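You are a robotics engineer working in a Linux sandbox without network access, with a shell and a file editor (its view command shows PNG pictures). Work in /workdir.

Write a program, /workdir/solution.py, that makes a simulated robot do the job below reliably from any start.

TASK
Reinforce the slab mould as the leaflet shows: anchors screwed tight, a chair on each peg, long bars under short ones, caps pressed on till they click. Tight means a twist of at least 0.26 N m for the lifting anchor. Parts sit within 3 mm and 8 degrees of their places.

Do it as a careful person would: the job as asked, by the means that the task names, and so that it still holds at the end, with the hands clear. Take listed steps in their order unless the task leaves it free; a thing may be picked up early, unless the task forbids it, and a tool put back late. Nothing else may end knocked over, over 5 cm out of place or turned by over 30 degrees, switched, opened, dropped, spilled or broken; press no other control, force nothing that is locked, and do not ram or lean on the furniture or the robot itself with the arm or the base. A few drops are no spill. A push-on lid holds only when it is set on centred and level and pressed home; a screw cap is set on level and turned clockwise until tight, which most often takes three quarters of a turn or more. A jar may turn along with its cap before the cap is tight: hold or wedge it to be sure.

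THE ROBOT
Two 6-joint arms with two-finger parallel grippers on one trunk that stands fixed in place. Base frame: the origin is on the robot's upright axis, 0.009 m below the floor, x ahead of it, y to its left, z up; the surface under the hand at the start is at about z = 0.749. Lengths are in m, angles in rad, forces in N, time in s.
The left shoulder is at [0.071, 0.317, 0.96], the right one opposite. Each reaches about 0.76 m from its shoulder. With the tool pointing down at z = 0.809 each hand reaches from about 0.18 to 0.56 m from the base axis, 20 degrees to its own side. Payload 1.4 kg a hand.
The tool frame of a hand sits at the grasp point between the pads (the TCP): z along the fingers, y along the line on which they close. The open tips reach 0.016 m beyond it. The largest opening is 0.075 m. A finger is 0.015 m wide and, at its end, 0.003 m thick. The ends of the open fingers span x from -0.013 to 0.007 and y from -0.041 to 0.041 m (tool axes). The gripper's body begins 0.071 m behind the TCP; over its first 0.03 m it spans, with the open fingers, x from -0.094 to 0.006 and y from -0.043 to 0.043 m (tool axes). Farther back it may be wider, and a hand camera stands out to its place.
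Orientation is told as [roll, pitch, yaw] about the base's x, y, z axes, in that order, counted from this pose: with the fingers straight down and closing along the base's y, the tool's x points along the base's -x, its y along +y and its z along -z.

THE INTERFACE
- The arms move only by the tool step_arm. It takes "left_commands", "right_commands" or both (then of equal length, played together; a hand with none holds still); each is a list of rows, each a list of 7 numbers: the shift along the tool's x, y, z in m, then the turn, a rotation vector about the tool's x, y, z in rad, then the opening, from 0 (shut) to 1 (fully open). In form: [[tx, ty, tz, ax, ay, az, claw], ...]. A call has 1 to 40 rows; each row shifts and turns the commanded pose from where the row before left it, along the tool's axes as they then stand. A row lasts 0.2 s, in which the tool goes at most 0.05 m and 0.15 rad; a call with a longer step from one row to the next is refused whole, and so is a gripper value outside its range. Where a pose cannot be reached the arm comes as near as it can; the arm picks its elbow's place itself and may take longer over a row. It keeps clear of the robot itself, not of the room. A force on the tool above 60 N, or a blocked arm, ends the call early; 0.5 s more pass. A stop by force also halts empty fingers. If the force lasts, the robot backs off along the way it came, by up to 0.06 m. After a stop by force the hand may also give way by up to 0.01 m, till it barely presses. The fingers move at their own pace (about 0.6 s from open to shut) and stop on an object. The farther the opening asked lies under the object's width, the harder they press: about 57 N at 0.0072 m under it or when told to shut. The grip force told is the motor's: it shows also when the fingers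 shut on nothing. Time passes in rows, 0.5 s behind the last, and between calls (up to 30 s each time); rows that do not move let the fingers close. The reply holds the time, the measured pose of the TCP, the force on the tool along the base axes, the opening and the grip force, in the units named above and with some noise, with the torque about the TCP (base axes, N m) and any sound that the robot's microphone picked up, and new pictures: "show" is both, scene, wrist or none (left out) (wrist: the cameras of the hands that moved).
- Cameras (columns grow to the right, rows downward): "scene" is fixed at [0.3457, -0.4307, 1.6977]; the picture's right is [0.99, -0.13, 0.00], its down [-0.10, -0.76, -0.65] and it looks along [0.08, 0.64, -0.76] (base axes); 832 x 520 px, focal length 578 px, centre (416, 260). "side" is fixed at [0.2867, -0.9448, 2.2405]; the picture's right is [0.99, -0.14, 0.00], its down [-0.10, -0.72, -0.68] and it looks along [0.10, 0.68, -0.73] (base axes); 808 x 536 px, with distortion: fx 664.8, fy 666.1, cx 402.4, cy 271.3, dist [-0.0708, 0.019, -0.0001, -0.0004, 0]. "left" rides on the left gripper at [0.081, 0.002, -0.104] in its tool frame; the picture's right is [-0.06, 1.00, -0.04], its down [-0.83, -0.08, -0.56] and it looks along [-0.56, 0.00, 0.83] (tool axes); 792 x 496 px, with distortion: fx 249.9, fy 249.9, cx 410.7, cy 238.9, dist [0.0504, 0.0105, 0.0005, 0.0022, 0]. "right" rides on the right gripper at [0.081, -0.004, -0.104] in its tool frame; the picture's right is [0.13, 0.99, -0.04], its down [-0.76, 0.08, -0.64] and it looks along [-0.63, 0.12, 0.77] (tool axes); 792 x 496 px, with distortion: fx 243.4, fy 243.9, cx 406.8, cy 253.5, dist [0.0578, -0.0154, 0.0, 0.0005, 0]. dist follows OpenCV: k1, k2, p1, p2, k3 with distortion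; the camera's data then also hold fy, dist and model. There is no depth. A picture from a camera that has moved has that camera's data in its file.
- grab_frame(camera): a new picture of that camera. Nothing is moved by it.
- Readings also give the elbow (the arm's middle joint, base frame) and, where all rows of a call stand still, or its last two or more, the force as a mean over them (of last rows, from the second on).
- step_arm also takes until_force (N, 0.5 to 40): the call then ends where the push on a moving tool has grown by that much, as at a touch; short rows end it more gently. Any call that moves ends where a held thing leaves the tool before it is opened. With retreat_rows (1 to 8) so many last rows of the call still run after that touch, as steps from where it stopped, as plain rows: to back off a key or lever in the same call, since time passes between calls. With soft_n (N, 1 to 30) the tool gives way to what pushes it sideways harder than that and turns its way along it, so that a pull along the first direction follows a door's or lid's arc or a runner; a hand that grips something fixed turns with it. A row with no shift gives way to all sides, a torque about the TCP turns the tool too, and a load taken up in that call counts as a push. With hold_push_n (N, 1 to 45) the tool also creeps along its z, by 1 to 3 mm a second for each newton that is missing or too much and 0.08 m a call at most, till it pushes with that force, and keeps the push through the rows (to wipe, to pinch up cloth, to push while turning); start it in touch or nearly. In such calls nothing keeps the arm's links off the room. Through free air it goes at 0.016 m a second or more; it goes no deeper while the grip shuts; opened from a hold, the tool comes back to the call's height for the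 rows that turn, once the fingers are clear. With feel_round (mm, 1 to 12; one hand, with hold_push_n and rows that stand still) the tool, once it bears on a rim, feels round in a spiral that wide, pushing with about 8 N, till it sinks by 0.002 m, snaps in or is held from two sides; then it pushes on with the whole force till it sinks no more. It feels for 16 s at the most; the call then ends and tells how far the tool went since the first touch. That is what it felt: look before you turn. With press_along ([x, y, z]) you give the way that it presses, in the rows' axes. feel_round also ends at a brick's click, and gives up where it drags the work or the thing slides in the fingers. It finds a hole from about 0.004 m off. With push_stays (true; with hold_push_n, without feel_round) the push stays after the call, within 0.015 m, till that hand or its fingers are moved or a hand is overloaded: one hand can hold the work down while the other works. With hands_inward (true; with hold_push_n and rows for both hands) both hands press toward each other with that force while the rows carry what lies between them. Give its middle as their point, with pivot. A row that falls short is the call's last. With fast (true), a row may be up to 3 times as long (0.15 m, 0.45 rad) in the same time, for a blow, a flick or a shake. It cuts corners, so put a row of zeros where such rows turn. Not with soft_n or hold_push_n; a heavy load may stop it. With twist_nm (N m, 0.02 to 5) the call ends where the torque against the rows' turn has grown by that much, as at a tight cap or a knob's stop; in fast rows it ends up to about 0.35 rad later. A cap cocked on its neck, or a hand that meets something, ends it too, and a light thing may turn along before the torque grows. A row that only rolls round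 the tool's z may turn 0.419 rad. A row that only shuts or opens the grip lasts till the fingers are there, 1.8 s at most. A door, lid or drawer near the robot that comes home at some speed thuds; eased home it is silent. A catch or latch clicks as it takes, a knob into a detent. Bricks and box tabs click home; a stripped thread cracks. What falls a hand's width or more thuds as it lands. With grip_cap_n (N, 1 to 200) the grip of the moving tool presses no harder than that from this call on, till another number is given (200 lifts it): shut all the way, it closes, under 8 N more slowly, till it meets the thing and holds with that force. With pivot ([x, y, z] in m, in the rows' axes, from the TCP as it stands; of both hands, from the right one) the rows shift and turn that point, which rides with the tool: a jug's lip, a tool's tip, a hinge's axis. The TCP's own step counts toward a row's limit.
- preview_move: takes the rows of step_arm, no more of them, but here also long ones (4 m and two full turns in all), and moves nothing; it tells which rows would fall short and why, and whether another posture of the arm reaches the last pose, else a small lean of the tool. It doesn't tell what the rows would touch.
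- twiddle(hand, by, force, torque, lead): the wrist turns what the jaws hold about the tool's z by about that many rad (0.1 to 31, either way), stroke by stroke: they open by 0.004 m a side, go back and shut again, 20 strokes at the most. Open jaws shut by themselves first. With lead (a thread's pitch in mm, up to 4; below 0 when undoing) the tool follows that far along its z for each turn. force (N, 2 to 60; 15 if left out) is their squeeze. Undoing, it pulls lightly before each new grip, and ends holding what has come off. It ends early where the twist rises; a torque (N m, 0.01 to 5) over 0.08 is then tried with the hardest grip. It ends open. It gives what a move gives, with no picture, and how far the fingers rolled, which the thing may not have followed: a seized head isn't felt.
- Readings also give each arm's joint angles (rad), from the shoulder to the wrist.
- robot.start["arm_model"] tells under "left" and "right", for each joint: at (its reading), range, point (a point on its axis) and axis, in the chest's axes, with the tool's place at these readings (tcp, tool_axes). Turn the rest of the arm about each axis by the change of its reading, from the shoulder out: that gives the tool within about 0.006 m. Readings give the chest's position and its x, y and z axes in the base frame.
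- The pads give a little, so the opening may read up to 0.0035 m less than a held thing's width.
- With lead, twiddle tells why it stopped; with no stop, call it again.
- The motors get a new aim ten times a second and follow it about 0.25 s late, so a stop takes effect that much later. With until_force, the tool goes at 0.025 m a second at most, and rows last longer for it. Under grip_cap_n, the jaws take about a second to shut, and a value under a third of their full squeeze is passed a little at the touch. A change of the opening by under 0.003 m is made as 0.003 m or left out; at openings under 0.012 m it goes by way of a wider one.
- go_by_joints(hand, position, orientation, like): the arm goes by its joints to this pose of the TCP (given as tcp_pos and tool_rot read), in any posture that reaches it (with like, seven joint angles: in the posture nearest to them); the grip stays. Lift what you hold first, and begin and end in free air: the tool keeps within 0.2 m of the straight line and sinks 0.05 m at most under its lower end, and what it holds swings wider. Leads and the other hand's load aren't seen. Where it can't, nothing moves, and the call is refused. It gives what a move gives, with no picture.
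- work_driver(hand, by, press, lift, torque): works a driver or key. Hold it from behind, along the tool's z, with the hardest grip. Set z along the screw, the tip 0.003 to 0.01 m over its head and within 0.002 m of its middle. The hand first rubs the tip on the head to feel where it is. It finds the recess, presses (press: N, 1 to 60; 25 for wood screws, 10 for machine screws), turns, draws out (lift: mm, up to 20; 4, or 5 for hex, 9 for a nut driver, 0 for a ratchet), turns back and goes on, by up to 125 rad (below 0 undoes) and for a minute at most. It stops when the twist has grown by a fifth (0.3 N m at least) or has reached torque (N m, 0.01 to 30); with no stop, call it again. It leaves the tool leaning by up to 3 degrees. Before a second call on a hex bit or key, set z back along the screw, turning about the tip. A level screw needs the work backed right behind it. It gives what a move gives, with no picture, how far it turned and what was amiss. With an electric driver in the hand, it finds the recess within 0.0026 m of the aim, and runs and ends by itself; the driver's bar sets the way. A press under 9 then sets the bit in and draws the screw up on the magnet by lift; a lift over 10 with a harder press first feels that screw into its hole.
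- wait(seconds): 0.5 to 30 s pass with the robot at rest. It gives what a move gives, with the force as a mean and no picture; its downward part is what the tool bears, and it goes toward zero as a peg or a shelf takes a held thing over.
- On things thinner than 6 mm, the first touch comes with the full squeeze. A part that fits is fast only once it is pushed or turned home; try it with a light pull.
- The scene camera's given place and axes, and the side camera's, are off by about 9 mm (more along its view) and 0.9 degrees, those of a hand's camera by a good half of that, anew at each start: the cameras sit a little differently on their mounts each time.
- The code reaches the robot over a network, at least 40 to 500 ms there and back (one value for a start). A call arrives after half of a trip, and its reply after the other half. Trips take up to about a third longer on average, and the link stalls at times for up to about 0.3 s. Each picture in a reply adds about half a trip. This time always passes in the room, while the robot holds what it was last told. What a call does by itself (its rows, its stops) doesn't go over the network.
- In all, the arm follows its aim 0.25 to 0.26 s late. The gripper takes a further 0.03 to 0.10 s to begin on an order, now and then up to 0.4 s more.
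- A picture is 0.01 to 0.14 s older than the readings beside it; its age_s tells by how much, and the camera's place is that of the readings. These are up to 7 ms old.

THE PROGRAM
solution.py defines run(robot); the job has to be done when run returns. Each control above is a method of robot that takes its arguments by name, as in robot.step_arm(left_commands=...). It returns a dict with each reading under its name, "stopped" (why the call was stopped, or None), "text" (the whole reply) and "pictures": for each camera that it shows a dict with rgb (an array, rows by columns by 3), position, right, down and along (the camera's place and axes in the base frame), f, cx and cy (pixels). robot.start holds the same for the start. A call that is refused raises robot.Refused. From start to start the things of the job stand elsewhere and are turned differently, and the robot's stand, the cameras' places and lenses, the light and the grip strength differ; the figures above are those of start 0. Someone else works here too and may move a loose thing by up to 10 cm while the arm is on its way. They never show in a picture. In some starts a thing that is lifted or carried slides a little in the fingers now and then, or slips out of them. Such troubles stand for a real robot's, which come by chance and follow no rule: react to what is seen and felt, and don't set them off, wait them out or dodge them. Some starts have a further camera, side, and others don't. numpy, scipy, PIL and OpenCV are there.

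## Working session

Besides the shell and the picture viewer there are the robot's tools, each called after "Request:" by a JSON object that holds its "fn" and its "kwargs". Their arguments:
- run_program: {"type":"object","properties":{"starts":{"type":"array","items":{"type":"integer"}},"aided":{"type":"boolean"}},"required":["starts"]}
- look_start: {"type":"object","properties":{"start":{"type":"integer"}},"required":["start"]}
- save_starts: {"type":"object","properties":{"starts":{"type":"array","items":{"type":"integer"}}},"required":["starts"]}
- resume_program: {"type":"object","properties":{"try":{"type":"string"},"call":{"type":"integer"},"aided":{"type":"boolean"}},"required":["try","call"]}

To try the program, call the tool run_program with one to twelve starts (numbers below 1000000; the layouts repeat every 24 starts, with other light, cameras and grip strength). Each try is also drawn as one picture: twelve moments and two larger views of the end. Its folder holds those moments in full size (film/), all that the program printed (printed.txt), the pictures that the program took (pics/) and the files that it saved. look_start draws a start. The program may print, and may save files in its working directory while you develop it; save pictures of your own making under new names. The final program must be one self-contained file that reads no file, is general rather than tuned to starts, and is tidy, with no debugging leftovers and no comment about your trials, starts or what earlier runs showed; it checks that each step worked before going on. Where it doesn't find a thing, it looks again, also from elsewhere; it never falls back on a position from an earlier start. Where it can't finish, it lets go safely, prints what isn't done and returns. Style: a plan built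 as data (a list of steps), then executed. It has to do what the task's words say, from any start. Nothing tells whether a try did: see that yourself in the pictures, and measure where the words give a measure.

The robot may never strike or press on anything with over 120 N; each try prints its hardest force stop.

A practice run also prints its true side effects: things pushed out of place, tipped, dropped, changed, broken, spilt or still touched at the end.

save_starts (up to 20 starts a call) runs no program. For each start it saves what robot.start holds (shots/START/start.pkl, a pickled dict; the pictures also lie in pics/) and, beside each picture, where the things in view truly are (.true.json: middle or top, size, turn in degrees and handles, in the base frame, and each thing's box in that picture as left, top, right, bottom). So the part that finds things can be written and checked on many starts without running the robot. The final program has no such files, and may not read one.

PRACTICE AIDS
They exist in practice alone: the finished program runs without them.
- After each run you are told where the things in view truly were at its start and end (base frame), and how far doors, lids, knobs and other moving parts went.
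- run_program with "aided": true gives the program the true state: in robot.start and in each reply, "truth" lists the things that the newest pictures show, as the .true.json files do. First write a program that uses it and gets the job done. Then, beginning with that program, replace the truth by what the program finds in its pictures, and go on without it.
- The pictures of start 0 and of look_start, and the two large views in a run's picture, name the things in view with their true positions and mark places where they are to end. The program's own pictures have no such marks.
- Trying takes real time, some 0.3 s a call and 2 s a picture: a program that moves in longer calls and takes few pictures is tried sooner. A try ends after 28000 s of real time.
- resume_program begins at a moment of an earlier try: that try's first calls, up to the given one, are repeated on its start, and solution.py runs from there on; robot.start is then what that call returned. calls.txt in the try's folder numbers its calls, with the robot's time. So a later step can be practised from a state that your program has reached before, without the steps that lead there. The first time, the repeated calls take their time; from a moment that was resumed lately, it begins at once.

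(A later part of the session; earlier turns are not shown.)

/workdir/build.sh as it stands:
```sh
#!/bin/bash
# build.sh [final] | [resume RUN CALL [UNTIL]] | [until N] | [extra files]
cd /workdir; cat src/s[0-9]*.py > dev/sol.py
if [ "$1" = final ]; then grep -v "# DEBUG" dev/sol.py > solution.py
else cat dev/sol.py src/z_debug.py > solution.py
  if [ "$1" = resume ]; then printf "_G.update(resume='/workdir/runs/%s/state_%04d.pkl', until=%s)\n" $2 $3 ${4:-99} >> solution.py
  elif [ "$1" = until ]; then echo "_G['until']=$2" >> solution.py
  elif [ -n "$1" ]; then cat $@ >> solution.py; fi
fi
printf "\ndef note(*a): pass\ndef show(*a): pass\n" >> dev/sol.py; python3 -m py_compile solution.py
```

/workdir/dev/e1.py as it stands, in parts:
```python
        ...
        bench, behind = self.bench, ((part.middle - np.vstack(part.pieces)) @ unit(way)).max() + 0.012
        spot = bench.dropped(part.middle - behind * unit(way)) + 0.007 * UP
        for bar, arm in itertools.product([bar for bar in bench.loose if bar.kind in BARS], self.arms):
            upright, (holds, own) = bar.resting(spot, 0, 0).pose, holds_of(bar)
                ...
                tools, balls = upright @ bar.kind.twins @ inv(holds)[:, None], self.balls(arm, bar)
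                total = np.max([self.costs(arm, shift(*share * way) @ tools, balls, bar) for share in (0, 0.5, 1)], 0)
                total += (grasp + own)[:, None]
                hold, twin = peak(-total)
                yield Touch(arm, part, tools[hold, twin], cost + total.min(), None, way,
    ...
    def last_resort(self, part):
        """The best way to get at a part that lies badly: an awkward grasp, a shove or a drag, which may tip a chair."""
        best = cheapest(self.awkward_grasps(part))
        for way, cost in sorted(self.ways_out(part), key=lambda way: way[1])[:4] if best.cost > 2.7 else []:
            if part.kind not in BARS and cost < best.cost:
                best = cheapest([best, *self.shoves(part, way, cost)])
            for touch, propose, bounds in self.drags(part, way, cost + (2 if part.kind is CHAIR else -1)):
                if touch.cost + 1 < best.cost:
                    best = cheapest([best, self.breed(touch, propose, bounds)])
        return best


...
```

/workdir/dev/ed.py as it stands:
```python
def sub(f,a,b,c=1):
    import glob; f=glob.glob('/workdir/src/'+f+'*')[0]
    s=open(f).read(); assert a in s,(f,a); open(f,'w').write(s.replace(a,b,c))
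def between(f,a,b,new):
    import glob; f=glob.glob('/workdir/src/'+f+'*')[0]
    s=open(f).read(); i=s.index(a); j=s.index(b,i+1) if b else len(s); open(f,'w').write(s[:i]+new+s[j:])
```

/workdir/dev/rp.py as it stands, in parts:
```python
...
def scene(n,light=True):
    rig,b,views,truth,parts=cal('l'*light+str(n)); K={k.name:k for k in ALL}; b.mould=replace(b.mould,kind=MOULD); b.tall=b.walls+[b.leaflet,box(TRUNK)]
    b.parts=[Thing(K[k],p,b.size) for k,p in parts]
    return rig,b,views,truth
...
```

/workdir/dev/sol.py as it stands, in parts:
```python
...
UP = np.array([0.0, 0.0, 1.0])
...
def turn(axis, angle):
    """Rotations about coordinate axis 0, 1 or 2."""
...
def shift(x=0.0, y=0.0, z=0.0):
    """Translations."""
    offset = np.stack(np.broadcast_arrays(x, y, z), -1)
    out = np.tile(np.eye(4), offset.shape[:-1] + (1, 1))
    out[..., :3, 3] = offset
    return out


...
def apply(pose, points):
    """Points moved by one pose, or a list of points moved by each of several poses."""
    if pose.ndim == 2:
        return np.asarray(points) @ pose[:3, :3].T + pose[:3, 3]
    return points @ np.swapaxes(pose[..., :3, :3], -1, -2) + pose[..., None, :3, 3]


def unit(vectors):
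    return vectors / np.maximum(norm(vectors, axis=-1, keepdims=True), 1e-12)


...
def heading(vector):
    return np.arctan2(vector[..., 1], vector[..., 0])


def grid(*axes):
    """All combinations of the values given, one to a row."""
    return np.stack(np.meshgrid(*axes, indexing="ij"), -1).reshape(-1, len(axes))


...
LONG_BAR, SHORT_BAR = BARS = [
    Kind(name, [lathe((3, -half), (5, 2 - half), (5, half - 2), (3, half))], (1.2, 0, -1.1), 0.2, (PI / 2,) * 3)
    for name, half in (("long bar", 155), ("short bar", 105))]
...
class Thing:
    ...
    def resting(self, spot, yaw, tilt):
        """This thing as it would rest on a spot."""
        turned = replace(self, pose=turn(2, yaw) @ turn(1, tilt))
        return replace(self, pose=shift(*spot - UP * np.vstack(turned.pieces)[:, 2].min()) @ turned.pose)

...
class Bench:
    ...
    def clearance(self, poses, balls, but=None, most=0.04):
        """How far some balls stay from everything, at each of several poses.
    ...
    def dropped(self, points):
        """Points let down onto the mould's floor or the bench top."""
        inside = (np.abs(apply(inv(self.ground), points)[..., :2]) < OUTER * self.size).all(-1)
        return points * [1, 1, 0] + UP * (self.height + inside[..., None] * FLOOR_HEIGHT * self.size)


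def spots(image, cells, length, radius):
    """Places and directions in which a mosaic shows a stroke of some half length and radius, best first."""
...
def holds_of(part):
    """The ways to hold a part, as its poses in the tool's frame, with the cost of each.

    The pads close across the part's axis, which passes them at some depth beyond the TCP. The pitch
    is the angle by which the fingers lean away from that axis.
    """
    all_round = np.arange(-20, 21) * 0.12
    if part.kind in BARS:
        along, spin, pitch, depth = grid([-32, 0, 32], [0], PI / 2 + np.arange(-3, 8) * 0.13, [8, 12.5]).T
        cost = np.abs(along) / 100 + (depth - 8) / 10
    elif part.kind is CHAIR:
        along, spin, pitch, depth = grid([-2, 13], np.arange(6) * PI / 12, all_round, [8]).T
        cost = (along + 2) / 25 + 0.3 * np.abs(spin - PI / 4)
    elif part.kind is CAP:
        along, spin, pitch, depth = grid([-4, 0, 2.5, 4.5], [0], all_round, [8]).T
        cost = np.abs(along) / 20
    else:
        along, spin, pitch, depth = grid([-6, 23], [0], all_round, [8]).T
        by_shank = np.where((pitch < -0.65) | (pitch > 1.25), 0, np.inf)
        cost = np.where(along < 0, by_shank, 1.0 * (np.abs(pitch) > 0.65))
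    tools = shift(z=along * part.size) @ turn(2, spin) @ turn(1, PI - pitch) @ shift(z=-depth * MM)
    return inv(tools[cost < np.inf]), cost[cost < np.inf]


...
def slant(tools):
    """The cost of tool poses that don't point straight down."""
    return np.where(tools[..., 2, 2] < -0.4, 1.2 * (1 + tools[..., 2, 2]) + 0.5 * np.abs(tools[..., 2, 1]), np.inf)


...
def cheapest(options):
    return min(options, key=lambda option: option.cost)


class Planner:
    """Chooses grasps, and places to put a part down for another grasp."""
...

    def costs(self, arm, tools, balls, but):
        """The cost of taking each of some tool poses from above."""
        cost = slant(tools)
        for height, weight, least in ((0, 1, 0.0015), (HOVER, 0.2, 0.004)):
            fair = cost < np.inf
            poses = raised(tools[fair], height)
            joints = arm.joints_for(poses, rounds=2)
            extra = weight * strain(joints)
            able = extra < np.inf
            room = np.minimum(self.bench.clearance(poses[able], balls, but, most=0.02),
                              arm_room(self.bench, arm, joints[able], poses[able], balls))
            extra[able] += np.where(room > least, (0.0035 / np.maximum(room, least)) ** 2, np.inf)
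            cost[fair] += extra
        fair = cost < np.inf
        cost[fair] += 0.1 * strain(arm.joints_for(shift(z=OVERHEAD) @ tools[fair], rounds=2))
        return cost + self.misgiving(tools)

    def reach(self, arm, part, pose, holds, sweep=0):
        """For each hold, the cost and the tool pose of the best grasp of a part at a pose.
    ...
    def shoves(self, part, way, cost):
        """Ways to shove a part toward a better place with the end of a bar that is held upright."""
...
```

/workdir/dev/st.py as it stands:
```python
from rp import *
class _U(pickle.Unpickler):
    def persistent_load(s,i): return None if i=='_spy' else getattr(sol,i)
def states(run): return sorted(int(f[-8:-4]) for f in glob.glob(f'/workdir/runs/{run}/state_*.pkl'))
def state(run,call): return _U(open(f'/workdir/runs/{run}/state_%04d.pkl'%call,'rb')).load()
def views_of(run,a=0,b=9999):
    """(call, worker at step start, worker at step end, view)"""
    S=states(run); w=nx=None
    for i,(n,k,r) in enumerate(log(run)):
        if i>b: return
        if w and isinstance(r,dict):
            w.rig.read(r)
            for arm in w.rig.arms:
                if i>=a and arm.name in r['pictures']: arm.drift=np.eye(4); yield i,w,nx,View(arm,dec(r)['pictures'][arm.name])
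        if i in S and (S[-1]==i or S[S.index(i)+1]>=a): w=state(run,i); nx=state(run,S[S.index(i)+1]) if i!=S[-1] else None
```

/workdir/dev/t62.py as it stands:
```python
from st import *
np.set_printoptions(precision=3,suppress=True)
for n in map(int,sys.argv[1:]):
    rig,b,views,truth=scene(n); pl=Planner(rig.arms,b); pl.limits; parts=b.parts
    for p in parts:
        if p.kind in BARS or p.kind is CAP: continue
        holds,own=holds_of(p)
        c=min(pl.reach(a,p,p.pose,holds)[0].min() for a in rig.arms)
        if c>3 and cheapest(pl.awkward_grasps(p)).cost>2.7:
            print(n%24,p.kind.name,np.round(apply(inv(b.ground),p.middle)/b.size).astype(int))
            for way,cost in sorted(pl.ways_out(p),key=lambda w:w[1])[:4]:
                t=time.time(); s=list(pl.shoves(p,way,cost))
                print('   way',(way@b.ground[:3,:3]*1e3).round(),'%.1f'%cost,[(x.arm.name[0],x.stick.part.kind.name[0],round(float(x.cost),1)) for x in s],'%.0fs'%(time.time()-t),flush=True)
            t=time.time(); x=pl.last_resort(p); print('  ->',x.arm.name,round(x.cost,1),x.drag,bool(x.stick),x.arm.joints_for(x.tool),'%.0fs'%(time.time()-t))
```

```bash
cd /workdir/dev; cat > e2.py <<'E'
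from ed import *
sub('s8a','''PI / 2 + np.arange(-3, 8) * 0.13, [8, 12.5]).T
        cost = np.abs(along) / 100 + (depth - 8) / 10''','''PI / 2 + np.arange(-5, 8) * 0.13, [8, 12.5]).T
        cost = np.abs(along) / 100 + (depth - 8) / 10 + 0.5 * (pitch < 1.1)''')
E
python3 e2.py; cd ..; ./build.sh; cd dev; export OMP_NUM_THREADS=1; (python3 t62.py 260 242  > /tmp/a1 2>&1 &  python3 t62.py 258 252 > /tmp/a2 2>&1; wait); cat /tmp/a1 /tmp/a2
```

```text
20 chair [159  -4  23]
   way [ 0. 60. -0.] 8.8 [('l', 'l', inf), ('l', 'l', inf), ('l', 's', inf), ('l', 's', inf), ('l', 's', inf)] 0s
   way [23. 55. -0.] 8.8 [('l', 'l', inf), ('l', 'l', inf), ('l', 's', inf), ('l', 's', inf), ('l', 's', inf)] 0s
   way [42. 42. -0.] 8.8 [] 0s
   way [55. 23. -0.] 9.0 [] 0s
  -> left 14.6 [ 0.015  0.058 -0.   ] False [-0.4    1.265  0.571  0.87  -0.262  1.504] 32s
20 chair [161 -77  23]
   way [  -0. -180.    0.] 2.0 [('l', 'l', inf), ('l', 'l', inf), ('l', 's', inf), ('l', 's', inf), ('l', 's', inf)] 0s
   way [  52. -125.    0.] 2.5 [('l', 'l', inf), ('l', 'l', inf), ('l', 's', inf), ('l', 's', inf), ('l', 's', inf)] 0s
   way [ 64. -64.   0.] 4.0 [] 0s
   way [ 55. -23.  -0.] 5.0 [] 0s
  -> right 6.1 [-0.023 -0.087  0.   ] False [ 0.32   1.383  0.396  0.799  0.668 -1.176] 10s
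2 anchor [ 179 -113   15]
   way [ -0. -60.  -0.] 7.9 [('l', 'l', inf), ('l', 's', inf), ('l', 's', inf), ('l', 's', inf)] 0s
   way [ 0. 90.  0.] 8.3 [('l', 'l', inf), ('l', 's', inf), ('l', 's', inf), ('l', 's', inf)] 0s
   way [23. 55.  0.] 8.3 [('l', 'l', inf), ('l', 's', inf), ('l', 's', inf), ('l', 's', inf)] 0s
   way [ 55. -23.   0.] 8.5 [] 0s
  -> left 9.7 [-0.008  0.09  -0.   ] False [-0.442  1.415  0.472  0.472 -0.188 -0.46 ] 26s
18 chair [ 330 -376   23]
   way [-55.  23.   0.] 4.0 [('l', 'l', inf), ('l', 's', inf), ('l', 's', inf)] 0s
   way [-42. -42.   0.] 4.2 [('l', 'l', inf), ('l', 's', inf), ('l', 's', inf)] 0s
   way [-42.  42.   0.] 4.7 [('l', 'l', inf), ('l', 's', inf), ('l', 's', inf)] 0s
   way [-34. -83.   0.] 4.7 [('l', 'l', inf), ('l', 's', inf), ('l', 's', inf)] 0s
  -> right 6.1 [0. 0. 0.] False [ 0.058  1.512  0.437  0.047  0.187 -0.364] 3s
18 chair [ 191 -136   23]
   way [-34. -83.   0.] 2.8 [('l', 'l', inf), ('l', 's', inf), ('l', 's', inf)] 0s
   way [ -0. -60.   0.] 3.5 [('l', 'l', inf), ('l', 's', inf), ('l', 's', inf)] 0s
   way [ 23. -55.   0.] 3.8 [('l', 'l', inf), ('l', 's', inf), ('l', 's', inf)] 0s
   way [ 42. -42.  -0.] 4.5 [('l', 'l', inf), ('l', 's', inf), ('l', 's', inf)] 0s
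  -> right 4.0 [0. 0. 0.] False [0.321 1.294 0.77  0.164 0.407 0.189] 4s
12 chair [ 166 -183   23]
   way [ 21. -21.  -0.] 2.0 [] 0s
   way [ -0. -30.  -0.] 2.0 [('l', 'l', inf), ('l', 'l', inf), ('l', 's', inf), ('l', 's', inf), ('l', 's', inf)] 0s
   way [ 11. -28.  -0.] 2.0 [('l', 'l', inf), ('l', 'l', inf), ('l', 's', inf), ('l', 's', inf), ('l', 's', inf)] 0s
   way [-11. -28.  -0.] 2.1 [('l', 'l', inf), ('l', 'l', inf), ('l', 's', inf), ('l', 's', inf), ('l', 's', inf)] 0s
  -> right 2.8 [0. 0. 0.] False [ 0.373  1.214  0.768  0.684 -0.232  0.896] 5s
12 chair [176 -46  23]
   way [  0. 300.   0.] 4.0 [('l', 'l', inf), ('l', 'l', inf), ('l', 's', inf), ('l', 's', inf), ('l', 's', inf)] 1s
   way [23. 55.  0.] 4.2 [('l', 'l', inf), ('l', 'l', inf), ('l', 's', inf), ('l', 's', inf), ('l', 's', inf)] 1s
   way [28. 11.  0.] 4.3 [] 0s
   way [21. 21.  0.] 4.9 [('l', 'l', inf), ('l', 'l', inf), ('l', 's', inf), ('l', 's', inf), ('l', 's', inf)] 1s
  -> left 4.2 [0. 0. 0.] False [-0.306  1.334  0.582  0.596 -0.224 -0.144] 4s
```

```bash
cd /workdir/dev; cat > t63.py <<'E'
from st import *
np.set_printoptions(precision=3,suppress=True)
rig,b,views,truth=scene(260); pl=Planner(rig.arms,b); arm=rig.arms[0]
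bar=[p for p in b.parts if p.kind is SHORT_BAR][0]; holds,own=holds_of(bar)
g=np.min([pl.reach(arm,q,q.pose,holds)[0] for q in b.parts if q.kind is SHORT_BAR],0)
print(g.reshape(3,13,2)[...,0])
for y in (30,-40,-100,-160,-220):
    spot=apply(b.ground,np.array([160,y,7])*b.size); up=bar.resting(spot,0,0).pose
    print(y,norm((spot-arm.base[:3,3])[:2]))
    print(pl.reach(arm,bar,up,holds)[0].reshape(3,13,2)[...,0].min(0))
E
python3 t63.py
```

```text
[[  inf   inf   inf   inf 1.624 0.518 0.305 0.249 0.195 0.277 0.417 0.623 0.909]
 [  inf   inf   inf   inf   inf 1.779 0.583 0.347 0.296 0.236 0.317 0.424 0.601]
 [  inf   inf   inf   inf   inf   inf   inf 2.149 0.478 0.406 0.369 0.545 1.001]]
30 0.646500322306044
[0.535 0.665   inf   inf   inf   inf   inf   inf   inf   inf   inf   inf   inf]
-40 0.6560356032405689
[0.535 0.665   inf   inf   inf   inf   inf   inf   inf   inf   inf   inf   inf]
-100 0.6707722045085028
[0.541 0.665   inf   inf   inf   inf   inf   inf   inf   inf   inf   inf   inf]
-160 0.6911654845062626
[  inf 0.665   inf   inf   inf   inf   inf   inf   inf   inf   inf   inf   inf]
-220 0.7167327553655942
[  inf 1.258   inf   inf   inf   inf   inf   inf   inf   inf   inf   inf   inf]
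```

```bash
cd /workdir/dev; cat > e3.py <<'E'
from ed import *
sub('s8a','''PI / 2 + np.arange(-5, 8) * 0.13, [8, 12.5]).T
        cost = np.abs(along) / 100 + (depth - 8) / 10 + 0.5 * (pitch < 1.1)''','''PI / 2 + np.arange(-3, 8) * 0.13, [8, 12.5]).T
        cost = np.abs(along) / 100 + (depth - 8) / 10''')
sub('s8a','''    def costs(self, arm, tools, balls, but):
        """The cost of taking each of some tool poses from above."""
        cost = slant(tools)
''','''    def costs(self, arm, tools, balls, but, steep=True):
        """The cost of taking each of some tool poses from above."""
        cost = slant(tools) if steep else np.zeros(tools.shape[:-2])
''')
sub('s8a','''                total = np.max([self.costs(arm, shift(*share * way) @ tools, balls, bar) for share in (0, 0.5, 1)], 0)
                total += (grasp + own)[:, None]
''','''                stations = [self.costs(arm, shift(*share * way) @ tools, balls, bar, steep=False) for share in (0, 0.5, 1)]
                total = np.max(stations, 0) + (grasp + own)[:, None]
''')
E
python3 e3.py; cd ..; ./build.sh; cd dev; export OMP_NUM_THREADS=1; (python3 t62.py 260 242  > /tmp/a1 2>&1 &  python3 t62.py 258 252 > /tmp/a2 2>&1; wait); cat /tmp/a1 /tmp/a2 | sed "s/'l', //g; s/'s', //g"
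```

```text
20 chair [159  -4  23]
   way [ 0. 60. -0.] 8.8 [(9.3), (9.1), (inf), (inf), (inf)] 1s
   way [23. 55. -0.] 8.8 [(9.3), (9.1), (inf), (inf), (inf)] 1s
   way [42. 42. -0.] 8.8 [] 0s
   way [55. 23. -0.] 9.0 [] 0s
  -> left 9.1 [ 0.015  0.058 -0.   ] True [-0.609  0.986  1.595 -1.206  0.616  0.099] 5s
20 chair [161 -77  23]
   way [  -0. -180.    0.] 2.0 [(3.0), (2.8), (inf), (inf), (inf)] 1s
   way [  52. -125.    0.] 2.5 [(3.6), (3.4), (inf), (inf), (inf)] 1s
   way [ 64. -64.   0.] 4.0 [] 0s
   way [ 55. -23.  -0.] 5.0 [] 0s
  -> left 2.8 [-0.046 -0.174  0.   ] True [-0.295  1.031  1.506 -1.017 -0.674  0.015] 5s
2 anchor [ 179 -113   15]
   way [ -0. -60.  -0.] 7.9 [(8.0), (8.5), (8.8), (inf)] 1s
   way [ 0. 90.  0.] 8.3 [(8.4), (8.9), (9.2), (inf)] 1s
   way [23. 55.  0.] 8.3 [(8.5), (8.9), (9.2), (inf)] 1s
   way [ 55. -23.   0.] 8.5 [] 0s
  -> left 8.0 [ 0.006 -0.06   0.   ] True [-0.658  0.98   1.515 -0.902  0.686 -0.043] 8s
18 chair [ 330 -376   23]
   way [-55.  23.   0.] 4.0 [(inf), (inf), (inf)] 0s
   way [-42. -42.   0.] 4.2 [(inf), (inf), (inf)] 0s
   way [-42.  42.   0.] 4.7 [(inf), (inf), (inf)] 0s
   way [-34. -83.   0.] 4.7 [(inf), (inf), (inf)] 0s
  -> right 6.1 [0. 0. 0.] False [ 0.058  1.512  0.437  0.047  0.187 -0.364] 3s
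18 chair [ 191 -136   23]
   way [-34. -83.   0.] 2.8 [(3.8), (inf), (inf)] 1s
   way [ -0. -60.   0.] 3.5 [(3.7), (4.9), (4.7)] 1s
   way [ 23. -55.   0.] 3.8 [(4.4), (7.1), (7.5)] 1s
   way [ 42. -42.  -0.] 4.5 [(5.5), (inf), (inf)] 1s
  -> left 3.7 [-0.002 -0.06   0.   ] True [-0.528  0.965  1.586 -1.062  0.333  0.036] 4s
12 chair [ 166 -183   23]
   way [ 21. -21.  -0.] 2.0 [] 0s
   way [ -0. -30.  -0.] 2.0 [(2.2), (2.3), (2.8), (2.9), (2.7)] 1s
   way [ 11. -28.  -0.] 2.0 [(2.2), (2.3), (2.8), (3.0), (2.7)] 1s
   way [-11. -28.  -0.] 2.1 [(2.3), (2.5), (3.2), (3.4), (3.0)] 1s
  -> left 2.2 [-0.002 -0.03   0.   ] True [-0.529  0.95   1.582 -0.957 -0.07   0.064] 6s
12 chair [176 -46  23]
   way [  0. 300.   0.] 4.0 [(4.2), (4.3), (4.9), (5.0), (4.8)] 1s
   way [23. 55.  0.] 4.2 [(4.3), (4.5), (4.9), (5.1), (4.8)] 1s
   way [28. 11.  0.] 4.3 [] 0s
   way [21. 21.  0.] 4.9 [(5.1), (5.1), (5.6), (5.7), (5.5)] 1s
  -> left 4.2 [ 0.016  0.3   -0.   ] True [-0.443  0.887  1.721 -1.03   0.041  0.066] 5s
```

```bash
cd /workdir/dev; cat > e4.py <<'E'
from ed import *
sub('s8a','''        spot = bench.dropped(part.middle - behind * unit(way)) + 0.007 * UP
''','''        spots = bench.dropped(part.middle + apply(turn(2, heading(way)), grid([-behind], [0, -0.004, 0.004], [0])))
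        spot = spots[bench.clearance(shift(*spots.T), np.array([[0, 0, 0.01, 0]]), part, most=0.025).argmax()] + 0.007 * UP
''')
sub('s8a','''            if part.kind not in BARS and cost < best.cost:
                best = cheapest([best, *self.shoves(part, way, cost)])''','''            if part.kind not in BARS and cost + 1 < best.cost:
                best = cheapest([best, *self.shoves(part, way, cost + 1)])''')
E
python3 e4.py; cd ..; ./build.sh resume 037_start332 399 8
```

```text
(no output)
```

Request:
{"fn": "resume_program", "kwargs": {"try": "runs/037_start332", "call": 399}}

```text
start 332: the program ran to its end; ended at 2844 s after 1213 calls; force stops 0; side effects: none; picture: runs/038_start332/film.png
truly, at the start (base frame, m): bar chair middle [0.622, -0.263, 0.771], turned -171.0 degrees; bar chair middle [0.661, 0.056, 0.771], turned 118.0 degrees; bar chair middle [0.521, -0.142, 0.771], turned 70.0 degrees; bar chair middle [0.642, -0.02, 0.771], turned 114.0 degrees; bar chair middle [0.372, -0.219, 0.771], turned -69.0 degrees; bar chair middle [0.273, -0.148, 0.771], turned 31.0 degrees; short ribbed bar middle [0.604, 0.504, 0.768], turned -105.0 degrees; short ribbed bar middle [0.594, 0.465, 0.768], turned -105.0 degrees; short ribbed bar middle [0.564, 0.411, 0.768], turned -105.0 degrees; long ribbed bar middle [0.572, 0.382, 0.768], turned -105.0 degrees; long ribbed bar middle [0.561, 0.341, 0.768], turned -105.0 degrees; chair cap middle [0.745, -0.31, 0.755], turned 56.0 degrees; chair cap middle [0.288, -0.226, 0.755], turned -139.0 degrees; chair cap middle [0.459, -0.345, 0.755], turned 54.0 degrees; chair cap middle [0.398, -0.141, 0.755], turned 92.0 degrees; chair cap middle [0.234, -0.2, 0.755], turned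 -27.0 degrees
truly, at the end (base frame, m): bar chair middle [0.437, 0.119, 0.794], turned -105.0 degrees; bar chair middle [0.466, 0.233, 0.794], turned -104.0 degrees; bar chair middle [0.591, 0.2, 0.794], turned 167.0 degrees; bar chair middle [0.406, 0.006, 0.794], turned 166.0 degrees; bar chair middle [0.529, -0.026, 0.794], turned -6.0 degrees; bar chair middle [0.559, 0.087, 0.794], turned 165.0 degrees; short ribbed bar middle [0.604, 0.504, 0.768], turned -105.0 degrees; short ribbed bar middle [0.594, 0.465, 0.768], turned -105.0 degrees; short ribbed bar middle [0.564, 0.411, 0.768], turned -105.0 degrees; long ribbed bar middle [0.533, 0.194, 0.81], turned -140.0 degrees; long ribbed bar middle [0.559, 0.34, 0.768], turned -105.0 degrees; chair cap middle [0.745, -0.31, 0.755], turned 56.0 degrees; chair cap middle [0.242, -0.297, 0.755], turned -140.0 degrees; chair cap middle [0.459, -0.345, 0.755], turned 54.0 degrees; chair cap middle [0.398, -0.141, 0.755], turned 92.0 degrees; chair cap middle [0.234, -0.2, 0.755], turned -27.0 degrees
Stopped: debug end. Not done: long bar at 60, 0 mm; long bar at -60, 0 mm; short bar at 0, -110 mm; short bar at 0, 0 mm; short bar at 0, 110 mm; cap at 60, 0 mm; cap at 60, -110 mm; cap at 60, 110 mm; cap at -60, 0 mm; cap at -60, -110 mm; cap at -60, 110 mm.
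```

```bash
cd /workdir; grep -E "TROUBLE|SITS|drag|ODD|PUSH|ASIDE|leant|CRASH|STEP|SHOVE|shove|AWAY|TEXT|hold" runs/038_start332/notes.txt | cut -c1-170 | head -90
```

```text
399 STEP 6 chair at -60, -110 mm cpu 0.67
399 SHOVE 4.17 left [0.643 -0.02 0.77] [-0.6 1.0 1.5 -1.3 0.6 0.2] [-0.046 -0.174 0]
410 hold 10.00 0.85 180 [-0.0 0.1 -0.0 0.4 3.3 1.5]
422 shove [-45.9 -174.0 0.0] [-9.8 -115.0 -9.3] 135 144
423 hold 10.00 0.87 197 [-1.3 -0.2 -3.4 0.9 111.1 4.1]
425 hold 10.00 0.85 199 [0.1 0.2 0.2 -0.2 -3.2 -0.6]
428 hold 10.00 0.74 204 [0.1 -0.0 0.3 0.2 -6.2 0.4]
455 ODD 3.35 right [0.623 -0.109 0.77] [0.247 1.2 0.711 0.783 0.075 0.764] [0 0 0]
475 hold 35.10 0.54 165 [-3.9 1.7 0.6 -47.2 18.8 -135.6]
477 hold 35.10 0.88 309 [-0.8 -0.2 0.8 -61.8 89.0 -185.1]
477 TROUBLE the chair has slid in the fingers 
479 hold 35.10 0.82 308 [0.1 0.1 -0.1 -3.7 0.6 -0.5]
482 hold 35.10 0.85 245 [0.1 0.0 0.1 -1.4 -1.2 5.9]
491 SITS chair [0.2 -0.6 0.0 0.0 -0.0 10.8]
491 STEP 7 chair at -60, 110 mm cpu 76.57
491 SHOVE 5.42 left [0.662 0.056 0.77] [-0.2 1.0 1.6 -1.4 -0.6 -0.2] [-0.061 -0.232 0]
503 TROUBLE the fingers don't get round the long bar 
504 SHOVE 7.20 left [0.662 0.056 0.77] [-0.2 1.0 1.6 -1.4 -0.6 -0.2] [-0.061 -0.232 0]
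513 hold 9.70 0.91 171 [1.0 -0.3 4.3 0.1 -40.9 0.3]
528 shove [-61.3 -232.1 0.0] [-61.7 -238.0 -1.5] 189 189
529 hold 9.70 0.69 168 [0.0 -0.1 0.1 0.4 -3.7 1.9]
531 hold 9.70 0.82 155 [0.6 -0.2 6.0 -1.2 -131.1 -6.6]
531 TROUBLE the left hand can't reach its pose 
533 hold 9.70 0.88 155 [0.0 0.1 0.2 0.1 -2.5 1.0]
536 hold 9.70 0.89 154 [0.0 0.0 0.2 0.0 -2.1 0.5]
550 TROUBLE the chair is not where it was 
567 hold 33.20 0.86 198 [0.0 0.1 0.1 5.2 0.1 12.9]
569 hold 33.20 0.90 203 [-0.0 -0.0 0.0 -0.1 -0.4 -2.0]
572 hold 33.20 0.59 199 [0.1 0.0 -0.1 2.6 -1.4 3.9]
588 hold 33.20 0.92 204 [-1.5 0.1 -0.7 -1.1 -11.6 2.2]
590 hold 33.20 0.93 149 [0.1 -0.0 -0.1 -0.2 11.9 1.1]
593 hold 33.20 0.89 146 [0.5 -0.0 0.0 0.2 27.2 -8.1]
649 TROUBLE the chair does not go into its seat 
652 hold 33.20 0.79 222 [0.5 -0.1 -0.4 3.2 28.5 14.6]
655 hold 33.20 0.86 176 [0.0 0.0 -0.1 -0.9 15.6 7.6]
711 TROUBLE the chair does not go into its seat 
714 hold 33.20 0.88 182 [0.3 0.0 -0.2 2.7 27.1 11.2]
717 hold 33.20 0.90 175 [0.2 0.1 -0.3 2.0 25.2 6.5]
773 TROUBLE the chair does not go into its seat 
776 hold 33.20 0.84 188 [0.4 -0.0 -0.1 4.3 21.2 9.9]
779 hold 33.20 0.83 190 [0.3 0.0 0.1 4.0 18.1 7.3]
835 TROUBLE the chair does not go into its seat 
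838 hold 33.20 0.92 173 [0.4 -0.0 -1.1 -3.5 83.6 8.7]
841 hold 33.20 0.92 173 [0.5 -0.0 -0.1 -4.1 16.9 -1.5]
897 TROUBLE the chair does not go into its seat 
900 hold 33.20 0.89 197 [0.5 0.1 -0.9 5.9 64.9 17.1]
903 hold 33.20 0.85 231 [0.5 0.0 -0.3 3.6 21.3 1.7]
959 TROUBLE the chair does not go into its seat 
962 hold 33.20 0.92 246 [0.9 0.2 -1.5 13.3 122.3 32.7]
965 hold 33.20 0.69 229 [-0.062 0.025 -0.044 -0.304 -1.1 -0.157]
978 hold 33.20 0.91 181 [-0.1 0.1 -0.3 1.3 -1.4 -4.7]
980 hold 33.20 0.95 139 [0.0 -0.0 -0.2 1.7 5.9 7.4]
983 hold 33.20 0.89 141 [0.2 0.0 -0.3 -3.0 18.5 -9.0]
1039 TROUBLE the chair does not go into its seat 
1042 hold 33.20 0.81 126 [0.1 -0.1 -0.2 3.7 8.8 -0.3]
1045 hold 33.20 0.82 126 [-0.1 0.0 -0.1 2.1 6.2 3.3]
1101 TROUBLE the chair does not go into its seat 
1104 hold 33.20 0.91 127 [-0.6 0.1 -0.4 3.3 60.7 11.0]
1107 hold 33.20 0.85 140 [0.2 -0.0 -0.1 -2.8 14.1 -5.5]
1163 TROUBLE the chair does not go into its seat 
1166 hold 33.20 0.96 169 [-0.4 0.0 -0.2 -10.2 102.2 -7.9]
1169 hold 33.20 0.67 162 [-0.026 -0.012 0.049 0.042 -0.647 0.405]
1182 hold 33.20 0.95 186 [0.3 0.1 -0.1 6.4 0.2 -0.6]
1184 hold 33.20 0.94 126 [0.0 -0.0 -0.2 2.1 9.5 4.4]
1187 hold 33.20 0.88 124 [0.1 0.0 -0.2 -0.9 14.2 -5.4]
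1243 TROUBLE the chair does not go into its seat 
1246 hold 33.20 0.83 128 [-0.5 -0.0 -0.1 -2.8 65.5 4.2]
1249 hold 33.20 0.76 129 [0.2 -0.1 -0.1 -1.0 15.3 -0.9]
1305 TROUBLE the chair does not go into its seat 
1308 hold 33.20 0.81 162 [-0.1 0.1 -0.0 -5.8 19.2 -21.0]
1311 hold 33.20 0.88 161 [-0.4 0.0 -0.1 -2.1 65.5 3.8]
1317 TROUBLE the chair has moved 
1330 hold 33.20 0.94 175 [-0.0 0.2 0.3 2.7 -6.6 0.2]
1332 hold 33.20 0.87 123 [-0.1 0.0 0.1 6.0 -0.7 9.7]
1335 hold 33.20 0.91 123 [-0.0 0.0 -0.0 -0.4 5.7 0.3]
1391 TROUBLE the chair does not go into its seat 
1394 hold 33.20 0.77 125 [-0.1 -0.1 -0.2 -1.7 10.2 -5.2]
1397 hold 33.20 0.80 122 [-0.1 -0.1 -0.1 -0.8 10.8 -7.1]
1453 TROUBLE the chair does not go into its seat 
1456 hold 33.20 0.84 170 [-0.3 0.1 -0.4 5.2 78.2 -9.6]
1459 hold 33.20 0.84 120 [-0.0 -0.0 -0.1 2.2 3.4 5.7]
1515 TROUBLE the chair does not go into its seat 
1518 hold 33.20 0.83 166 [0.1 0.1 -0.0 -5.7 14.4 -8.8]
1521 hold 33.20 0.02 1 [-0.036 -0.01 -0.039 0.138 0.406 1.1]
1534 hold 33.20 0.93 127 [-0.6 0.2 0.2 -0.3 -11.0 0.8]
1536 hold 33.20 0.86 128 [-0.1 -0.0 0.1 4.2 3.4 3.0]
1539 hold 33.20 0.83 121 [-0.0 -0.0 0.0 0.8 11.9 -3.1]
1595 TROUBLE the chair does not go into its seat 
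1598 hold 33.20 0.93 134 [-0.6 0.0 0.2 -0.4 82.3 9.2]
1601 hold 33.20 0.94 82 [-0.1 -0.0 0.1 -1.5 -3.9 -7.5]
```

View /workdir/runs/038_start332/film.png

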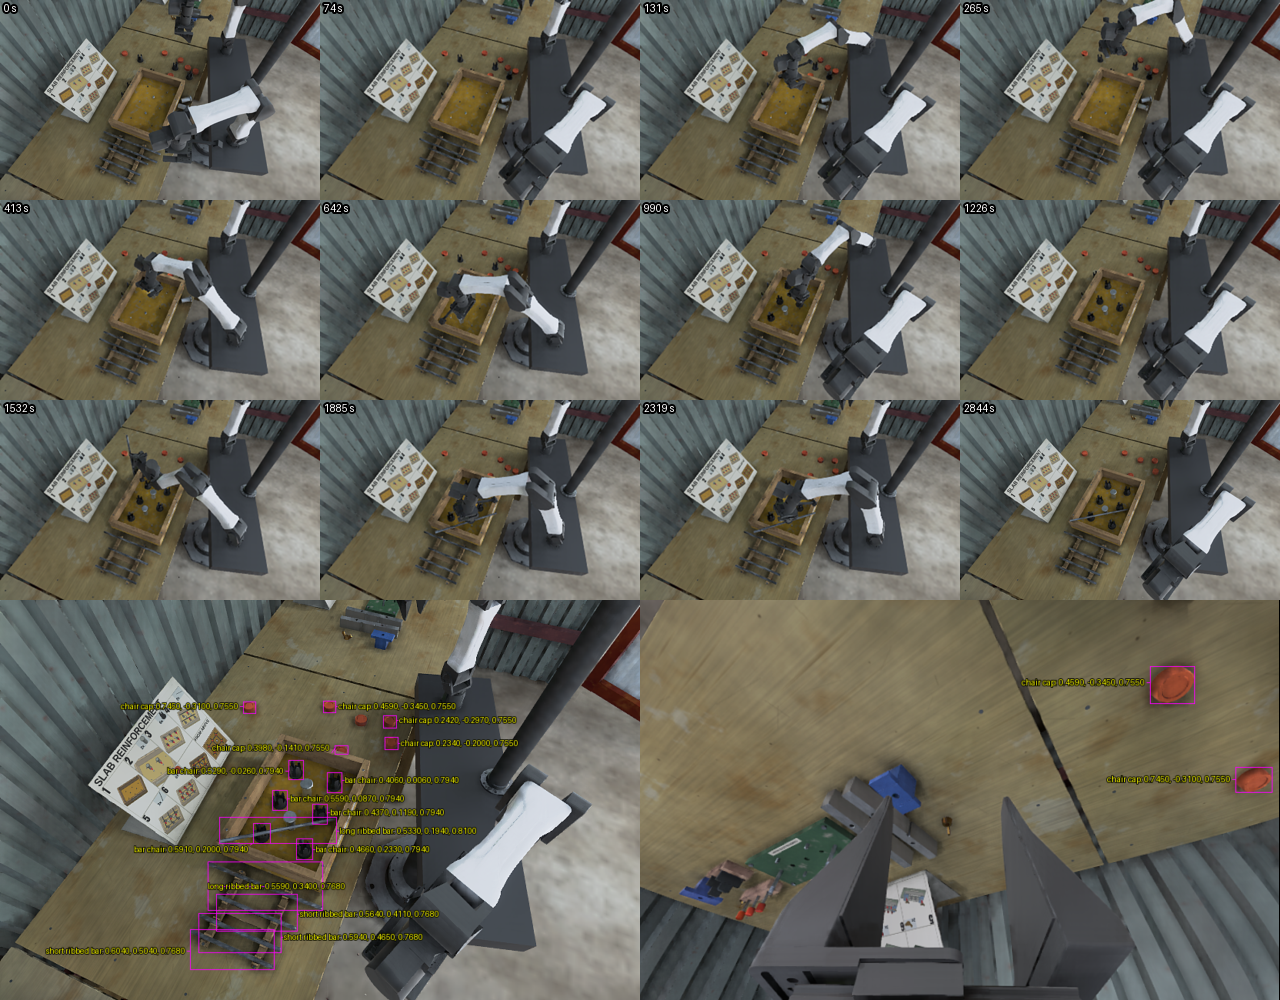

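```bash
cd /workdir; cat dev/lg.py | head -20; awk '($1>=491 && $1<=513 || $1>=529 && $1<=541)' runs/038_start332/notes.txt | cut -c1-150; cd dev; python3 lg.py 038_start332 12 25 | cut -c1-200; python3 lg.py 038_start332 115 131 | cut -c1-200
```

```text
from rp import *
run=sorted(glob.glob('/workdir/runs/'+(sys.argv[1] if sys.argv[1]!='-' else '')+'*'))[-1].split('/')[-1]; a,b=int(sys.argv[2]),int(sys.argv[3]); off=int(sys.argv[4]) if len(sys.argv)>4 else 0
np.set_printoptions(precision=3)
for i,(n,k,r) in enumerate(log(run)):
    i+=off
    if a<=i<=b and isinstance(r,dict):
        h='left' if 'left_commands' in k or k.get('hand')=='left' else 'right'; rows=k.get(h+'_commands',[[0]*7])
        print(i,n[:4],h[0],len(rows),'cl%.1f'%(rows[-1][6]*75),'t%.1f'%r['t'],np.array(r[h+'_tcp_pos'])*1e3,np.array(r[h+'_tool_rot']),'F',r[h+'_wrist_force'],'gap',r[h+'_finger_gap'],r[h+'_grasp_force'],np.array(r[h+'_joint angles'])[[0,1,3,4,5,6]].round(2))
491 register 0.81 1143 [-0.127 -0.162 -0.172 0.119 0.081 0.001]
491 sight chair 0.95 286 [0.1 -0.6 0.0 0.0 -0.0 10.8]
491 SITS chair [0.2 -0.6 0.0 0.0 -0.0 10.8]
491 STEP 7 chair at -60, 110 mm cpu 76.57
491 LEG left inf True [0.662 0.056 0.77] [0.467 0.233 0.793]
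491 SHOVE 5.42 left [0.662 0.056 0.77] [-0.2 1.0 1.6 -1.4 -0.6 -0.2] [-0.061 -0.232 0]
494 register 0.85 443 [-0.1 -0.9 0.7 3.9 1.1 0.5]
494 sight long bar 0.83 330 [-2.1 -1.9 -0.1 0.0 0.0 3.7]
495 servo 0.00 [-0.8 1.6 -4.3 0.9 9.1 2.2] [11.3 -0.2 -0.2]
496 servo 0.00 [-1.7 0.8 -2.9 0.4 7.5 0.7] [-3.1 0.2 -1.3]
497 servo 0.00 [3.4 -0.9 4.9 1.9 -16.5 -1.5] [1.1 0.5 0.8]
497 sight long bar 0.71 354 [-0.176 -0.104 -0.035 0 0 -1.0]
498 servo 0.00 [0.152 -0.853 1.4 0.886 0.625 -0.377] [-0.6 0.8 0.5]
499 servo 0.00 [1.6 -0.7 2.1 1.3 -5.6 -0.4] [3.2 -0.1 1.6]
500 servo 0.00 [-2.3 -0.9 -2.2 0.5 7.1 -0.3] [2.7 0.4 0.3]
501 servo 0.00 [0.6 -0.5 3.2 -2.0 -1.0 0.7] [-5.6 -0.8 -0.4]
502 servo 0.00 [2.2 -0.3 1.4 -0.8 -7.6 -2.6] [-4.5 0.2 1.7]
503 servo 0.00 [-4.5 -0.6 -4.5 -1.9 14.9 -2.2] [6.3 1.2 -0.5]
503 TROUBLE the fingers don't get round the long bar 
504 LEG left inf True [0.662 0.056 0.77] [0.467 0.233 0.793]
504 SHOVE 7.20 left [0.662 0.056 0.77] [-0.2 1.0 1.6 -1.4 -0.6 -0.2] [-0.061 -0.232 0]
506 register 0.76 251 [-0.198 -0.732 0.111 0.608 0.371 0.19]
506 sight long bar 0.82 349 [-0.681 -0.701 -0.043 0 0 -0.402]
507 servo 0.00 [0.1 -0.9 0.4 -4.7 -4.9 -0.8] [3.8 0.4 0.8]
508 servo 0.00 [-2.1 -1.7 -1.3 0.4 11.2 -6.1] [-1.2 -0.8 0.3]
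509 servo 0.00 [-1.4 0.0 -0.7 0.1 6.0 7.0] [-2.7 -0.9 0.5]
510 servo 0.00 [2.3 0.1 2.6 4.0 -9.2 2.5] [3.6 -0.5 0.3]
511 servo 0.00 [-0.1 0.4 2.1 5.5 -9.3 3.1] [0.2 0.3 1.1]
512 take 9.08
513 hold 9.70 0.91 171 [1.0 -0.3 4.3 0.1 -40.9 0.3]
529 hold 9.70 0.69 168 [0.0 -0.1 0.1 0.4 -3.7 1.9]
531 register 0.85 317 [-0.1 -0.8 -0.5 1.8 0.9 1.1]
531 hold 9.70 0.82 155 [0.6 -0.2 6.0 -1.2 -131.1 -6.6]
531 TROUBLE the left hand can't reach its pose 
533 register 0.89 753 [0.4 0.2 -1.3 1.6 0.4 1.4]
533 hold 9.70 0.88 155 [0.0 0.1 0.2 0.1 -2.5 1.0]
534 servo 0.00 [2.2 2.3 -2.9 6.6 -4.1 -2.4] [6.6 -0.6 -0.3]
535 servo 0.00 [1.3 1.3 0.4 4.7 -3.9 4.4] [3.2 -1.1 -1.1]
536 servo 0.00 [0.6 0.0 1.1 1.8 -3.9 2.2] [1.6 0.4 -1.5]
536 register 0.85 761 [-0.129 0.093 0.531 0.546 0.246 -0.119]
536 hold 9.70 0.89 154 [0.0 0.0 0.2 0.0 -2.1 0.5]
537 servo 1 [0.6 -0.2 -0.9 1.2 -1.6 -0.7] [0.3 -0.4 -0.4]
540 LEG right 3.61 False [0.601 -0.176 0.77] [0.317 -0.159 0.77]
12 go_b l 1 cl0.0 t1042.0 [596.4 331.1 828.8] [ 0.029 -0.297 -0.302] F [-2.4, 0.6, -2.5] gap 0.01 52.5 [-0.05  1.11  0.73  1.02  1.5  -0.34]
13 step l 27 cl0.0 t1048.3 [ 637.    12.7 1001.8] [ 3.051 -1.318 -3.033] F [2.1, -1.4, -1.7] gap 0.01 51.8 [ 0.62  0.88  1.56 -1.18  2.18 -0.21]
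14 step l 40 cl0.0 t1057.1 [644.7 -10.9 964.4] [-3.086 -1.279  3.107] F [-4.3, 3.2, -1.5] gap 0.01 52.5 [ 0.65  1.07  1.41 -1.27  2.21 -0.21]
15 step l 40 cl0.0 t1065.9 [612.  -23.3 969.3] [-3.023 -1.257  3.04 ] F [4.6, -2.4, -3.0] gap 0.01 51.7 [ 0.71  1.02  1.52 -1.38  2.26 -0.23]
16 step l 40 cl0.0 t1074.6 [620.6 -41.1 964.1] [-3.072 -1.286  3.093] F [-3.4, 2.2, -0.7] gap 0.01 52.1 [ 0.72  1.07  1.4  -1.28  2.28 -0.23]
17 step l 40 cl0.0 t1083.4 [623.7 -73.6 966. ] [-3.07  -1.285  3.081] F [-1.6, 1.9, -0.7] gap 0.01 52.5 [ 0.76  1.15  1.23 -1.2   2.31 -0.25]
18 step l 40 cl0.0 t1092.2 [596.6 -86.4 969.5] [-3.028 -1.272  3.038] F [-3.4, 4.1, -0.2] gap 0.01 52.2 [ 0.82  1.12  1.3  -1.27  2.36 -0.28]
19 step l 40 cl0.0 t1100.9 [622.9 -95.1 958.1] [ 3.044 -1.304 -3.004] F [-5.1, 7.8, -0.4] gap 0.01 52.1 [ 0.8   1.24  1.06 -1.11  2.37 -0.31]
20 step l 40 cl0.0 t1109.7 [606.6 -91.6 958.7] [ 3.051 -1.286 -2.995] F [8.0, -0.7, -2.1] gap 0.01 52.1 [ 0.82  1.2   1.15 -1.21  2.4  -0.35]
21 step l 40 cl0.0 t1118.4 [ 613.  -100.8  955.7] [ 2.667 -1.286 -2.587] F [-9.2, 19.5, 3.5] gap 0.01 51.8 [ 0.83  1.26  1.01 -1.09  2.43 -0.43]
22 step l 40 cl0.0 t1127.2 [ 632.2 -109.6  951. ] [ 2.353 -1.253 -2.215] F [-6.4, 22.1, 4.9] gap 0.01 52.3 [ 0.83  1.45  0.61 -0.85  2.48 -0.52]
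23 step l 12 cl0.0 t1130.3 [ 623.9 -106.6  953.2] [ 2.512 -1.269 -2.4  ] F [-9.2, 21.8, 4.7] gap 0.01 51.7 [ 0.83  1.36  0.81 -0.99  2.45 -0.49]
24 step l 9 cl0.0 t1132.9 [ 623.5 -116.7  995.6] [ 2.466 -1.262 -2.364] F [-0.1, -1.3, -3.6] gap 0.01 52.1 [ 0.84  1.31  0.74 -0.86  2.45 -0.5 ]
25 go_b l 1 cl0.0 t1134.0 [ 624.5 -116.5 1002.7] [ 2.487 -1.265 -2.379] F [-5.2, 5.6, -1.1] gap 0.01 52.2 [ 0.84  1.31  0.71 -0.84  2.46 -0.5 ]
115 go_b l 1 cl0.0 t1436.7 [597.4 347.9 831.3] [ 0.442 -0.27  -0.396] F [-6.0, 1.0, -3.2] gap 0.0097 51.7 [ 0.04  0.96  1.06  0.7   1.89 -0.36]
116 step l 31 cl0.0 t1443.8 [ 657.9  101.7 1000.1] [ 3.058 -1.356  2.466] F [0.5, -0.2, 0.3] gap 0.0097 52.0 [ 0.17  0.8   1.67 -1.16  0.99  0.12]
117 step l 40 cl0.0 t1453.0 [662.7  70.9 961. ] [ 2.987 -1.3    2.527] F [0.3, 0.4, -0.9] gap 0.0097 52.1 [ 0.23  0.96  1.6  -1.31  1.04  0.12]
118 step l 40 cl0.0 t1461.7 [645.1  61.7 962.3] [ 2.967 -1.297  2.548] F [-3.0, 0.7, -1.1] gap 0.0097 52.0 [ 0.26  0.92  1.69 -1.35  1.07  0.1 ]
119 step l 40 cl0.0 t1470.6 [630.   40.2 957.4] [ 2.99  -1.307  2.522] F [5.4, -1.5, -5.0] gap 0.0097 52.6 [ 0.3   0.9   1.74 -1.37  1.12  0.09]
120 step l 40 cl0.0 t1479.3 [645.5   8.8 963.8] [ 2.995 -1.295  2.517] F [1.1, 0.6, -2.2] gap 0.0097 52.3 [ 0.36  0.96  1.6  -1.28  1.17  0.08]
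121 step l 40 cl0.0 t1488.1 [614.   -3.6 958.5] [ 3.006 -1.302  2.511] F [-2.7, 0.6, -3.6] gap 0.0097 52.5 [ 0.41  0.9   1.74 -1.36  1.22  0.06]
122 step l 40 cl0.0 t1496.8 [635.5 -27.7 965.7] [ 3.009 -1.297  2.512] F [0.5, -0.8, -0.8] gap 0.0097 51.6 [ 0.44  0.97  1.57 -1.25  1.25  0.06]
123 step l 40 cl0.0 t1505.6 [604.3 -40.  958.1] [ 3.037 -1.306  2.483] F [-1.7, 1.8, -1.1] gap 0.0097 51.9 [ 0.48  0.92  1.71 -1.33  1.3   0.05]
124 step l 40 cl0.0 t1514.3 [624.5 -67.7 964.7] [ 3.02  -1.293  2.501] F [-1.4, 2.0, 0.2] gap 0.0097 52.1 [ 0.52  1.    1.52 -1.22  1.33  0.04]
125 step l 40 cl0.0 t1523.1 [593.  -78.8 958.7] [ 3.049 -1.304  2.472] F [0.8, 0.0, -3.0] gap 0.0097 52.3 [ 0.57  0.94  1.65 -1.29  1.38  0.03]
126 step l 40 cl0.0 t1531.8 [ 617.6 -101.6  964.1] [ 3.046 -1.295  2.475] F [-5.0, 2.3, -0.4] gap 0.0097 51.9 [ 0.58  1.03  1.44 -1.18  1.39  0.02]
127 step l 40 cl0.0 t1540.6 [ 595.1 -113.4  962.9] [ 3.051 -1.291  2.47 ] F [3.5, -2.1, -3.1] gap 0.0097 52.2 [ 0.62  1.    1.52 -1.23  1.43  0.01]
128 step l 40 cl0.0 t1549.3 [ 585.  -136.2  966.5] [ 3.068 -1.288  2.451] F [-0.3, 1.3, -2.6] gap 0.0097 52.0 [ 0.67  1.01  1.48 -1.2   1.48  0.  ]
129 step l 19 cl0.0 t1553.9 [ 592.6 -139.9  963.5] [ 3.067 -1.297  2.456] F [-4.6, 2.0, -0.9] gap 0.0097 52.0 [ 0.67  1.04  1.42 -1.16  1.48  0.  ]
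130 step l 7 cl0.0 t1556.0 [ 594.  -140.  1004.5] [ 3.065 -1.309  2.458] F [-1.2, -0.6, -4.1] gap 0.0097 51.6 [ 0.67  0.94  1.41 -1.04  1.48  0.  ]
131 go_b l 1 cl0.0 t1557.2 [ 593.9 -140.  1008.6] [ 3.065 -1.304  2.459] F [3.9, -2.8, -4.7] gap 0.0097 52.0 [ 0.67  0.93  1.41 -1.04  1.48  0.  ]
```

```bash
cd /workdir/dev; cat pic.py; awk '($1>=588 && $1<=602)' ../runs/038_start332/notes.txt | cut -c1-130; python3 pic.py 038_start332 137 191 194 253
```

```text
# pic.py RUN call [call...] : hand-camera pictures of those calls
from rp import *
run=sorted(glob.glob('/workdir/runs/'+sys.argv[1]+'*'))[-1].split('/')[-1]; W=list(map(int,sys.argv[2:])); T=[]
for i,(n,k,r) in enumerate(log(run)):
    if i in W and isinstance(r,dict):
        for c,p in dec(r)['pictures'].items():
            im=(255*(p['rgb']/255.)**.75).astype(np.uint8)[:430,130:690].copy(); cv2.putText(im,f'{i} {c}',(2,14),0,.5,(255,0,0)); T.append(im)
    if i>max(W): break
save(mont(T,min(len(T),2)))
588 hold 33.20 0.92 204 [-1.5 0.1 -0.7 -1.1 -11.6 2.2]
590 register 0.33 896 [0.074 0.409 0.581 -0.361 -0.835 0.537]
590 hold 33.20 0.93 149 [0.1 -0.0 -0.1 -0.2 11.9 1.1]
591 servo 0.00 [1.0 7.9 28.7 5.0 -19.4 -4.5] [1.4 2.8 15.9]
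592 servo 0.00 [-0.3 7.2 47.1 4.5 -31.5 -3.8] [-1.4 4.4 28.4]
593 servo 0.00 [-0.6 7.4 50.9 10.7 -34.6 -2.0] [-3.1 4.4 29.9]
593 register 0.16 900 [-0.052 0.073 -0.06 -0.015 0.076 0.064]
593 hold 33.20 0.89 146 [0.5 -0.0 0.0 0.2 27.2 -8.1]
594 servo 0.00 [-0.8 7.4 53.9 3.7 -33.8 3.1] [-4.4 4.8 31.8]
595 servo 0.00 [-0.8 7.1 53.8 4.8 -37.8 2.8] [-3.9 4.8 32.4]
596 servo 0.00 [-0.7 7.1 53.9 4.8 -38.1 2.8] [-4.9 4.7 32.0]
597 servo 0.00 [-0.7 7.0 53.9 4.7 -38.2 2.8] [-4.1 5.6 32.3]
598 servo 0.00 [-0.6 7.0 53.8 5.4 -40.8 2.5] [-4.0 4.9 31.5]
599 servo 0.50 [-0.4 6.7 59.6 5.3 -42.0 2.5] [-3.3 5.9 34.6]
600 servo 3 [-0.3 6.7 65.9 5.0 -43.8 2.5] [-3.1 5.1 41.4]
600 seat [1.8 6.9 64.0]
601 servo 0.00 [0.1 6.6 53.6 4.6 -47.4 2.5] [-6.9 5.0 32.9]
602 servo 0.00 [0.6 6.6 54.2 4.5 -49.1 2.5] [-6.2 5.0 32.6]
```

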